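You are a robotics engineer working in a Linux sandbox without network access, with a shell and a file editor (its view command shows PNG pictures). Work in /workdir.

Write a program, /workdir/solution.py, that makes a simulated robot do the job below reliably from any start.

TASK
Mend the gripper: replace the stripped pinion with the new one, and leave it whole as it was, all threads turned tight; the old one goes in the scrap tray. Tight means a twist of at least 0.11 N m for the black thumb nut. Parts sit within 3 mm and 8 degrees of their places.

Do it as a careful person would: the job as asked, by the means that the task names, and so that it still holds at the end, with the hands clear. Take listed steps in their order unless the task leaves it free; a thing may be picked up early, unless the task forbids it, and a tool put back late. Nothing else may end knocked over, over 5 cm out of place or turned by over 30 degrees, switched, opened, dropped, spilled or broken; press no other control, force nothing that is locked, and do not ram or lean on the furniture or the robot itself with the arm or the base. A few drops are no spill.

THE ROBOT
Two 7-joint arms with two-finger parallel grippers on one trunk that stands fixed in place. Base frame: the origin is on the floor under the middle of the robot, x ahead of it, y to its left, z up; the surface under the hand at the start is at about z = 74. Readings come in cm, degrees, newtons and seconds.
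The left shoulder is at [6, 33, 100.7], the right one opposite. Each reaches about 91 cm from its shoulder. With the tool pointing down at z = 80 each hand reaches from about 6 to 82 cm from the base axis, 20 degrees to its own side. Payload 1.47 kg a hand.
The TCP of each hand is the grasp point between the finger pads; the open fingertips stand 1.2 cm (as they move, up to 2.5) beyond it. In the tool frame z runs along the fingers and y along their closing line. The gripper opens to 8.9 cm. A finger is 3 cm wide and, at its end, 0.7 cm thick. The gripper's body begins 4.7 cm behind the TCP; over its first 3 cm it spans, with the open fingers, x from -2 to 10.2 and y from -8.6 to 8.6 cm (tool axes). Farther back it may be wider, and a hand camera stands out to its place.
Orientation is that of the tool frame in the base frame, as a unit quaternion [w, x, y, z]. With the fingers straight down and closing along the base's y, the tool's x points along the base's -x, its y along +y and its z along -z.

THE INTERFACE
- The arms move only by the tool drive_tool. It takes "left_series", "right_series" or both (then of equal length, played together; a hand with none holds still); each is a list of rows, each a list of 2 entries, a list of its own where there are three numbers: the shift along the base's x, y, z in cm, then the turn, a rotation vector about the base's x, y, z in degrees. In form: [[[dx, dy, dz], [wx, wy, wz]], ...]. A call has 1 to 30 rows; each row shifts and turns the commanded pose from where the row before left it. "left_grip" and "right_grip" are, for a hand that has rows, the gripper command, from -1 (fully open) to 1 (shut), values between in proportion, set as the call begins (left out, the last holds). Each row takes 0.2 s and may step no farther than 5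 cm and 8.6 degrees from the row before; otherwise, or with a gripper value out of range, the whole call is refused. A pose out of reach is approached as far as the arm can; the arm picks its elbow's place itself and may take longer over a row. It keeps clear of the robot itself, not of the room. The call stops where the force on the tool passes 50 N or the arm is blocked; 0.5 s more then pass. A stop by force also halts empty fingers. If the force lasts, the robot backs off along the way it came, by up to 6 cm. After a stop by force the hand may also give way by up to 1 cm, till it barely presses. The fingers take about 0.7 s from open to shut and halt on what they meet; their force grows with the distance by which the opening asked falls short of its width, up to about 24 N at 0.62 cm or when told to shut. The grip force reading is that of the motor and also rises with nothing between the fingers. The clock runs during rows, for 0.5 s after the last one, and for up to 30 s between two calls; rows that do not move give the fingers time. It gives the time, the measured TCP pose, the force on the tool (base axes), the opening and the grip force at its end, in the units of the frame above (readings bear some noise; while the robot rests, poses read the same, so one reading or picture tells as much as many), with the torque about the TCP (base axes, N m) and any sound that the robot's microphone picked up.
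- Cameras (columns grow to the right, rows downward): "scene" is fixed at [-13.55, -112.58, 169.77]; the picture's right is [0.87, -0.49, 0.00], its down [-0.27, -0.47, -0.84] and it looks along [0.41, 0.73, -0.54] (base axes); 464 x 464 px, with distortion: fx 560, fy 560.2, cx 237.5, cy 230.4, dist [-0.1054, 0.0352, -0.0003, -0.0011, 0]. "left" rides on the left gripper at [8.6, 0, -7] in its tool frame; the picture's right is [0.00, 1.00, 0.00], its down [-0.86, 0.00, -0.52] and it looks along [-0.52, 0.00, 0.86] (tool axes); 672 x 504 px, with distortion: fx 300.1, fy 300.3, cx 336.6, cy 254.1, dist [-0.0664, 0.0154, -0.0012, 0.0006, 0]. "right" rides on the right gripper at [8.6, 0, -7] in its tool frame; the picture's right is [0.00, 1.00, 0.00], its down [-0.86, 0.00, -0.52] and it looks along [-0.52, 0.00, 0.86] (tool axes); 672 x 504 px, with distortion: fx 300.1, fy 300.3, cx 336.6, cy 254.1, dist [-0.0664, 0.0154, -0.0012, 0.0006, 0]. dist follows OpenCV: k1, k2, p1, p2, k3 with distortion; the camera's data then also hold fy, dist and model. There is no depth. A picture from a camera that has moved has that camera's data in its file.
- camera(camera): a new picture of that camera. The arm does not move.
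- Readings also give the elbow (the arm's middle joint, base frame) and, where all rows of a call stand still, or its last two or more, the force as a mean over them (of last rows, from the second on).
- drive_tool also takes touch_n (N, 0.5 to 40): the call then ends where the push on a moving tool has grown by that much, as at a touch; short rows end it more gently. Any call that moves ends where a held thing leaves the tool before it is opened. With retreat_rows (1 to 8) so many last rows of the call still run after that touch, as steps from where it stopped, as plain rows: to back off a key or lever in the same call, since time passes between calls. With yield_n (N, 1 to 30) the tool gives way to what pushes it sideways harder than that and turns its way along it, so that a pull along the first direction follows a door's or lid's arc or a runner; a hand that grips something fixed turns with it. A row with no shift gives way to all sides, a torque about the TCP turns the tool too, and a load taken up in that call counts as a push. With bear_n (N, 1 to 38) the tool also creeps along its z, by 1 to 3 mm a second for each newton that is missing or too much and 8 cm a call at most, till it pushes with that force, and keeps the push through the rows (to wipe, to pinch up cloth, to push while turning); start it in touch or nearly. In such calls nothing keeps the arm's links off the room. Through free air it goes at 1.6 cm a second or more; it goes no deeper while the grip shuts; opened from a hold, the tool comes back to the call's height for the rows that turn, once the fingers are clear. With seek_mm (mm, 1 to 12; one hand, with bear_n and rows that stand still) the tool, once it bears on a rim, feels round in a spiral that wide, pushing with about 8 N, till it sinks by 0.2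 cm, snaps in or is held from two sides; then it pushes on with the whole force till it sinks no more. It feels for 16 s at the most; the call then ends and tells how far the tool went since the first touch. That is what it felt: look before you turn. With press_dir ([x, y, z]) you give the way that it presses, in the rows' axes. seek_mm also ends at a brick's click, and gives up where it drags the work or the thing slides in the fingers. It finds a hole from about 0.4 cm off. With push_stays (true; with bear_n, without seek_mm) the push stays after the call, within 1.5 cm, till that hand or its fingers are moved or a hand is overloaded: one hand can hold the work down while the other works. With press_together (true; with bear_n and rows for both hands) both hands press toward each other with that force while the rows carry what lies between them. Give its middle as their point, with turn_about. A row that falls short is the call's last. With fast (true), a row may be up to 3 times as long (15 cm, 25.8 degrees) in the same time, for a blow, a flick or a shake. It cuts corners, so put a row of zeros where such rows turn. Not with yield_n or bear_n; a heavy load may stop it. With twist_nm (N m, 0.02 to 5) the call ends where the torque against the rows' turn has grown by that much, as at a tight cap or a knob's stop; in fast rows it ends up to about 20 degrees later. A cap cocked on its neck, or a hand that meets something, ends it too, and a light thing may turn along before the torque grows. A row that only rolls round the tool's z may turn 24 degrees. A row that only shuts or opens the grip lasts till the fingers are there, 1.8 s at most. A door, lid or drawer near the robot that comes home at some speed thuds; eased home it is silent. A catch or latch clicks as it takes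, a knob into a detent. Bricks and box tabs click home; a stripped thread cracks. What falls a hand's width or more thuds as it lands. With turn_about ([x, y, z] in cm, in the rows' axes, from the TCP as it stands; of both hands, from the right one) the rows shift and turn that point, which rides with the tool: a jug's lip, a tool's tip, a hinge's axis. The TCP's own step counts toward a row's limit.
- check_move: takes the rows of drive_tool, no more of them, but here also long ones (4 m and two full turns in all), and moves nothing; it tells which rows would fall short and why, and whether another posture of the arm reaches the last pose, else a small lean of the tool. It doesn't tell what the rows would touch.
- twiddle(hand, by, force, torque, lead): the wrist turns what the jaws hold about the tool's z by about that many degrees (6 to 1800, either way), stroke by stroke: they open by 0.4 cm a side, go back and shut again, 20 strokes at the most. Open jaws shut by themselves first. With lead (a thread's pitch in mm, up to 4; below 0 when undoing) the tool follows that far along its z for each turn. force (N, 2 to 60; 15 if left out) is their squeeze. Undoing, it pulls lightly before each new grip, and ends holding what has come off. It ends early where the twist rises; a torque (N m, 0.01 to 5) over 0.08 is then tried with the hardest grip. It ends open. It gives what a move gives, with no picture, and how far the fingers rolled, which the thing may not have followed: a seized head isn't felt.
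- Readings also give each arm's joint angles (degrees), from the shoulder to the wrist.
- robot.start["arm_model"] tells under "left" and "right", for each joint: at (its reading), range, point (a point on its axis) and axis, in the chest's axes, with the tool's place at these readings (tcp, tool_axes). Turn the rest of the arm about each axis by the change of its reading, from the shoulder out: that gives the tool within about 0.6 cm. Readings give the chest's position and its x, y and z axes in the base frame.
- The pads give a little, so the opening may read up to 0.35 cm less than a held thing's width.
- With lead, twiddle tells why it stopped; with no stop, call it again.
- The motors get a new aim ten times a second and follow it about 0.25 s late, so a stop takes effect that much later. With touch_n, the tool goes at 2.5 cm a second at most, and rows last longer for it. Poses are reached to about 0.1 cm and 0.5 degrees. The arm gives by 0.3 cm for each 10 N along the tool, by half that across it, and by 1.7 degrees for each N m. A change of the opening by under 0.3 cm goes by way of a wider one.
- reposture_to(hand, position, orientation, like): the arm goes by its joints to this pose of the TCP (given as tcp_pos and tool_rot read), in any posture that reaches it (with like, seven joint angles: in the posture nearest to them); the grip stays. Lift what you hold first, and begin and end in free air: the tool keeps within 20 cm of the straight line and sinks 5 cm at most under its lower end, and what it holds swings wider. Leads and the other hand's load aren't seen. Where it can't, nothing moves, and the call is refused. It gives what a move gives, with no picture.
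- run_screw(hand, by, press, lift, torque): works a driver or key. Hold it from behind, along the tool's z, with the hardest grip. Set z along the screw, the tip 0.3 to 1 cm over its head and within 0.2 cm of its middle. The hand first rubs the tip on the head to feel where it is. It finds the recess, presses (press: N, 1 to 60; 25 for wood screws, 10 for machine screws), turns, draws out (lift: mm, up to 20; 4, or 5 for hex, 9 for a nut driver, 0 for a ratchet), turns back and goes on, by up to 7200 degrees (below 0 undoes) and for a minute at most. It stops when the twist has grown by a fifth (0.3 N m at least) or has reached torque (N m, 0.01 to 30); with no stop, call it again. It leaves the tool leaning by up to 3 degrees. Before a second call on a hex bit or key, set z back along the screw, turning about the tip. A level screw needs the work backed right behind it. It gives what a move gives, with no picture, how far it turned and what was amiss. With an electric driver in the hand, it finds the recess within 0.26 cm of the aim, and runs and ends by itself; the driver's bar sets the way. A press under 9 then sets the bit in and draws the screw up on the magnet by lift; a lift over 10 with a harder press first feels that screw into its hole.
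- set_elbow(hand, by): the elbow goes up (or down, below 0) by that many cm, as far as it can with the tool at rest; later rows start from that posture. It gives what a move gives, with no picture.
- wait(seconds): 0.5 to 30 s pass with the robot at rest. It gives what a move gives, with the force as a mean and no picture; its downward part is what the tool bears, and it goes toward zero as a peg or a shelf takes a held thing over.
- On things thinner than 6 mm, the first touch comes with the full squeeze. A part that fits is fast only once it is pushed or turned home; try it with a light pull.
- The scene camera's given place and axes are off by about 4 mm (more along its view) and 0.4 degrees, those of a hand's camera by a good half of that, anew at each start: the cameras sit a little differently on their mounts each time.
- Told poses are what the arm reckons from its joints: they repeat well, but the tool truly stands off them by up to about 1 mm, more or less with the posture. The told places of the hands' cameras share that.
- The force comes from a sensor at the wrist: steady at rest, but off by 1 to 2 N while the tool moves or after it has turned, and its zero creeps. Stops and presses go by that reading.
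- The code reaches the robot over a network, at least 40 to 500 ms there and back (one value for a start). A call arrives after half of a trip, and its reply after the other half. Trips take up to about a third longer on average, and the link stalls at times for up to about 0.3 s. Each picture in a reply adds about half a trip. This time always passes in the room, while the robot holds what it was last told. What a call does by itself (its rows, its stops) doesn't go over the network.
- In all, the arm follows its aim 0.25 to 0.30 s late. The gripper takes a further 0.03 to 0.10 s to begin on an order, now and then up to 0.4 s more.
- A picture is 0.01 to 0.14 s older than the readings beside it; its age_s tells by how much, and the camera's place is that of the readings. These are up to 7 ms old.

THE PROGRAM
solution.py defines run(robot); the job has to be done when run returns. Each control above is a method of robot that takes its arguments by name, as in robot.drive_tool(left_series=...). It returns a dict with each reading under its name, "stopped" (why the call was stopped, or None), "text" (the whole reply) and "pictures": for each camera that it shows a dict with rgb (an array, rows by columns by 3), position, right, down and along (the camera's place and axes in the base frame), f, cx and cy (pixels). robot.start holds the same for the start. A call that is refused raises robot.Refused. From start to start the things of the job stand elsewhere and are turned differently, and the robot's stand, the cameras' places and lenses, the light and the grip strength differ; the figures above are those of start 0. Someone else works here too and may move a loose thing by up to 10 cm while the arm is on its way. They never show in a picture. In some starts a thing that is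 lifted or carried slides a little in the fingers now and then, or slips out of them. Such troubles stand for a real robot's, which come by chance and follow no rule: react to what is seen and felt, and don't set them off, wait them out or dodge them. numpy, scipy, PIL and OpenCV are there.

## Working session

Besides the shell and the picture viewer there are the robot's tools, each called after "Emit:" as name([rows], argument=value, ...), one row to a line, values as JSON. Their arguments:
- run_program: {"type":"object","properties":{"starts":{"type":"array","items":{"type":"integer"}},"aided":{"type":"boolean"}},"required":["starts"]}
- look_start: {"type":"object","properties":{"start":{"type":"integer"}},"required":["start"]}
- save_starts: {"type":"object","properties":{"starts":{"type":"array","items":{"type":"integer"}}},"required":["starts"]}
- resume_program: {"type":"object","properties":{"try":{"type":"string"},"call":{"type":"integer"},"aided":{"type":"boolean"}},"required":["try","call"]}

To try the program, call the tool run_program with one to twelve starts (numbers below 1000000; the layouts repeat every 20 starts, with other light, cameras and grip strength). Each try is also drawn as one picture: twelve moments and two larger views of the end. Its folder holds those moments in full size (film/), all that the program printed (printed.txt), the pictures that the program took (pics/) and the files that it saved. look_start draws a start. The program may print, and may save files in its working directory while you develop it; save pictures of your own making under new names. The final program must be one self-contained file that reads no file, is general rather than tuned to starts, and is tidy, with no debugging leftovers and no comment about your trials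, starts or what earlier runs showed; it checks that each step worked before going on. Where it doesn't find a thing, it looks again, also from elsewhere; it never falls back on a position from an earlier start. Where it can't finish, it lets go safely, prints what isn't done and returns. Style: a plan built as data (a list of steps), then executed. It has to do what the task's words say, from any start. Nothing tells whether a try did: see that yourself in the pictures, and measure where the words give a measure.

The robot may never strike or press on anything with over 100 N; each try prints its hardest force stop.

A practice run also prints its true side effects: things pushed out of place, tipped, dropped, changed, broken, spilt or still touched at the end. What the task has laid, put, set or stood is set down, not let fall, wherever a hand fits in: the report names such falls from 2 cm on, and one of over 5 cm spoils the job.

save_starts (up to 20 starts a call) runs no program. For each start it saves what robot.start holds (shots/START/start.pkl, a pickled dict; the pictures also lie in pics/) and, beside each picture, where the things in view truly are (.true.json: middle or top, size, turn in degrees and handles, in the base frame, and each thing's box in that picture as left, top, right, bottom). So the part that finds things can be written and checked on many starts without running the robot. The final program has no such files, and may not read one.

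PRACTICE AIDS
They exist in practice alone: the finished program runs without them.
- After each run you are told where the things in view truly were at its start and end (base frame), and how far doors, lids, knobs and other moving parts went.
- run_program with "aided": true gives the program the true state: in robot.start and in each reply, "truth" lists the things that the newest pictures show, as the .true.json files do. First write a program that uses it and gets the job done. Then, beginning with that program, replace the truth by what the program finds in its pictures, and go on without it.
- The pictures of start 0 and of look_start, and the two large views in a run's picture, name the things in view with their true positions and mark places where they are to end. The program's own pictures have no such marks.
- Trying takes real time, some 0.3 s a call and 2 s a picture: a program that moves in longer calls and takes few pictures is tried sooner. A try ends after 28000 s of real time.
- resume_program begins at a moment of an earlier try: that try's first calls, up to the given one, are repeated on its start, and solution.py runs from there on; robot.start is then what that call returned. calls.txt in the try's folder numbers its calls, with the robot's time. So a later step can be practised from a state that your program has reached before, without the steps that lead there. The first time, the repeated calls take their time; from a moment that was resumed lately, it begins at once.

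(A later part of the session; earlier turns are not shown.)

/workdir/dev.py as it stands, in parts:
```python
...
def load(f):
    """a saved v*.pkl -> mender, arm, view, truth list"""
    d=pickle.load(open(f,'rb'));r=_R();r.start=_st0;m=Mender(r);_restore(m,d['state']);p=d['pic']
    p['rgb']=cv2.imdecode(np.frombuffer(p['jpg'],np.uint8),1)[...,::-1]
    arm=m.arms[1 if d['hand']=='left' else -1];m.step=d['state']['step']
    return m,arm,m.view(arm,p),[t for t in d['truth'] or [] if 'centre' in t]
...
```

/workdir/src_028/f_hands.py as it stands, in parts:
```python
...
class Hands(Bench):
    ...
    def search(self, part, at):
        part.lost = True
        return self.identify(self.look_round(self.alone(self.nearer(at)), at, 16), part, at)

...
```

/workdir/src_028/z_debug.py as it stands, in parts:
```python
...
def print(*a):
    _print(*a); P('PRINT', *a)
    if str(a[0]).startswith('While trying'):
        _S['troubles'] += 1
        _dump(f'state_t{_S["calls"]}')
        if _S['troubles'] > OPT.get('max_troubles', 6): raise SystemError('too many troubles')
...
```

View /workdir/v/p140.png

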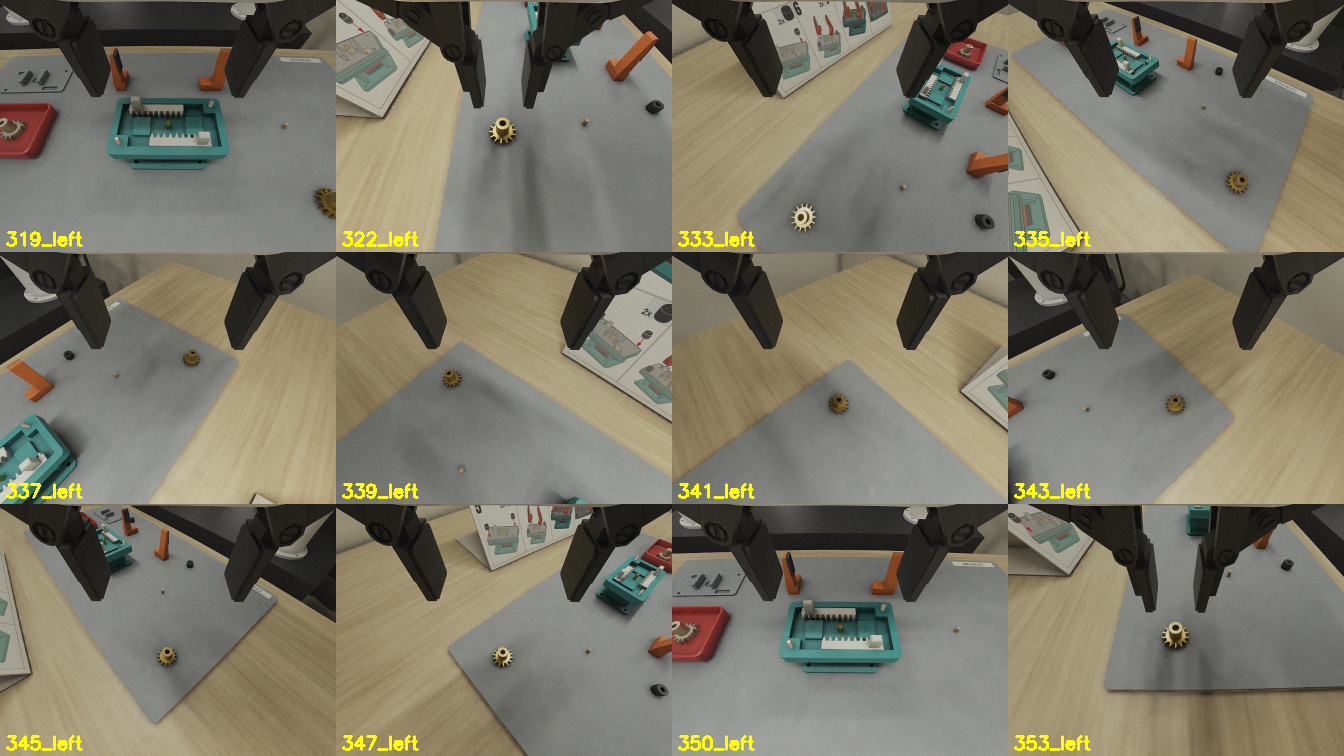

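```bash
cd /workdir && grep -m1 "twist_nm" runs/023_start47/log.txt | cut -c1-330; for s in 40 42 47 49 50 51 53 56; do echo -n "$s: "; grep "twist_nm" runs/023_start$s/log.txt | grep stopped | sed -E 's/^#[0-9]+ [0-9.]+ (.).*true yaw ?([^ ]+( -?[0-9.]+\]?)?).*/\1 \2/' | cut -c1-30 | tr '\n' '|'; echo; done; cmp solution.py solution_028.py && echo "solution.py is the tested final build"
```

```text
#396 909.5 l n8 d[0.0, 0.0, -0.1, 0.0, -0.0, -130.34] {'twist_nm': 0.16, 'left_grip': 1.0} -> [55.69, 8.12, 83.37] [-180.0, 0.2, 0.1] F [-0.1, -0.4, 3.2] Tz 0.05 g 1.48 27.8 j7 40.3 
40: #382 733.6 l n19 d[0.0, 0.0, -|#385 742.0 l n19 d[0.0, 0.0, -|#388 751.0 l n19 d[0.0, 0.0, -|#466 907.4 r n15 d[0.0, 0.0, -|#469 916.5 r n15 d[0.0, 0.0, -|#472 925.4 r n15 d[0.0, 0.0, -|
42: #377 802.1 l n18 d[0.0, 0.0, -|#380 810.3 l n18 d[0.0, 0.0, -|#383 821.0 l n18 d[0.0, 0.0, -|#459 987.1 r n16 d[0.0, 0.0, -|#462 995.5 r n16 d[0.0, 0.0, -|#465 1005.2 r n16 d[0.0, 0.0, |
47: #428 1003.6 l n19 d[0.0, 0.0, |#431 1015.2 l n19 d[0.0, 0.0, |#434 1025.6 l n19 d[0.0, 0.0, |#506 1207.8 r n18 d[0.0, 0.0, |#509 1219.1 r n18 d[0.0, 0.0, |#512 1230.6 r n18 d[0.0, 0.0, |
49: #393 735.4 l n19 d[0.0, 0.0, -|#396 745.1 l n19 d[0.0, 0.0, -|#399 755.1 l n19 d[0.0, 0.0, -|#481 914.9 r n14 d[0.0, 0.0, -|#484 919.2 r n14 d[0.0, 0.0, -|#487 928.9 r n14 d[0.0, 0.0, -|
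50: #390 729.6 l n18 d[0.0, 0.0, -|#393 738.9 l n18 d[0.0, 0.0, -|#396 748.4 l n18 d[0.0, 0.0, -|#468 894.1 r n18 d[0.0, 0.0, -|#471 903.2 r n18 d[0.0, 0.0, -|#474 912.2 r n18 d[0.0, 0.0, -|
51: #388 851.1 l n18 d[0.0, 0.0, -|#391 858.8 l n18 d[0.0, 0.0, -|#394 869.0 l n18 d[0.0, 0.0, -|#468 1038.7 r n16 d[0.0, 0.0, |#471 1045.0 r n16 d[0.0, 0.0, |#474 1056.1 r n16 d[0.0, 0.0, |
53: #382 847.5 l n19 d[0.0, 0.0, -|#385 858.2 l n19 d[0.0, 0.0, -|#388 869.2 l n19 d[0.0, 0.0, -|#464 1041.6 r n16 d[0.0, 0.0, |#467 1052.5 r n16 d[0.0, 0.0, |#470 1064.0 r n16 d[0.0, 0.0, |
56: #389 798.6 l n19 d[0.0, 0.0, -|#392 808.9 l n19 d[0.0, 0.0, -|#395 818.9 l n19 d[0.0, 0.0, -|#467 980.0 r n18 d[0.0, 0.0, -|#470 989.4 r n18 d[0.0, 0.0, -|#473 998.6 r n18 d[0.0, 0.0, -|
solution.py is the tested final build
```

```bash
cd /workdir && cat > nutyaw.py <<'E'
import re,glob,pickle,numpy as np
w=lambda a:(a+180)%360-180
for s in (40,42,47,49,50,51,53,56):
    d=f'runs/023_start{s}';prev={};S={};step=None
    for l in open(d+'/log.txt'):
        if l.startswith('=== STEP'): step=l.split()[2]
        if step not in('12','13'): continue
        o=S.setdefault(step,dict(turn=0,n=0,first=None,before=None,after=None))
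        m=re.search(r'^#(\d+) camera',l)
        if m:
            if not o['n']: o['before']=int(m[1])
            elif not o['after']: o['after']=int(m[1])
        m=re.search(r'^#\d+ \S+ (\w) n.* -> \[(.*?)\] \[(.*?)\] F',l)
        if m:
            yaw=eval(m[3])[0];dy=(prev.get(m[1],0)-yaw)%360;prev[m[1]]=yaw
            if 'twist_nm' in l:
                o['n']+=1;o['at']=np.array(eval(m[2]))
                if o['first'] is None:
                    o['turn']+=dy
                    if 'stopped' in l: o['first']=o['turn']
    for k,o in S.items():
        def ty(c):
            T=[t for t in pickle.load(open(f'{d}/v{c:04d}.pkl','rb'))['truth'] if 'nut' in t['name'] and 'centre' in t]
            return min(T,key=lambda t:np.linalg.norm(np.array(t['centre'])-o['at']))['yaw']
        a,b=ty(o['before']),ty(o['after'])
        print(s,'L' if k=='12' else 'R','set on at',a,'turn to first stop',round(o['first']),'yaw at first stop',round(w(a-o['first'])),'end',b,'end-first',round(w(b-a+o['first'])))
E
python3 nutyaw.py
```

```text
40 L set on at -38.0 turn to first stop 2180 yaw at first stop -58 end -74.0 end-first -16
40 R set on at -154.0 turn to first stop 2181 yaw at first stop -175 end 174.0 end-first -11
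42 L set on at -25.0 turn to first stop 2194 yaw at first stop -59 end -58.0 end-first 1
42 R set on at -113.0 turn to first stop 2201 yaw at first stop -154 end -142.0 end-first 12
47 L set on at -64.0 turn to first stop 2177 yaw at first stop -81 end -99.0 end-first -18
47 R set on at -156.0 turn to first stop 2177 yaw at first stop -173 end 173.0 end-first -14
49 L set on at -147.0 turn to first stop 2170 yaw at first stop -157 end -178.0 end-first -21
49 R set on at -146.0 turn to first stop 2222 yaw at first stop 152 end -175.0 end-first 33
50 L set on at -21.0 turn to first stop 2208 yaw at first stop -69 end -53.0 end-first 16
50 R set on at -115.0 turn to first stop 2192 yaw at first stop -147 end -147.0 end-first 0
51 L set on at -68.0 turn to first stop 2190 yaw at first stop -98 end -97.0 end-first 1
51 R set on at -113.0 turn to first stop 2183 yaw at first stop -136 end -138.0 end-first -2
53 L set on at -22.0 turn to first stop 2160 yaw at first stop -22 end -50.0 end-first -28
53 R set on at -71.0 turn to first stop 2202 yaw at first stop -113 end -96.0 end-first 17
56 L set on at -55.0 turn to first stop 2162 yaw at first stop -57 end -88.0 end-first -31
56 R set on at -115.0 turn to first stop 2185 yaw at first stop -140 end -145.0 end-first -5
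```

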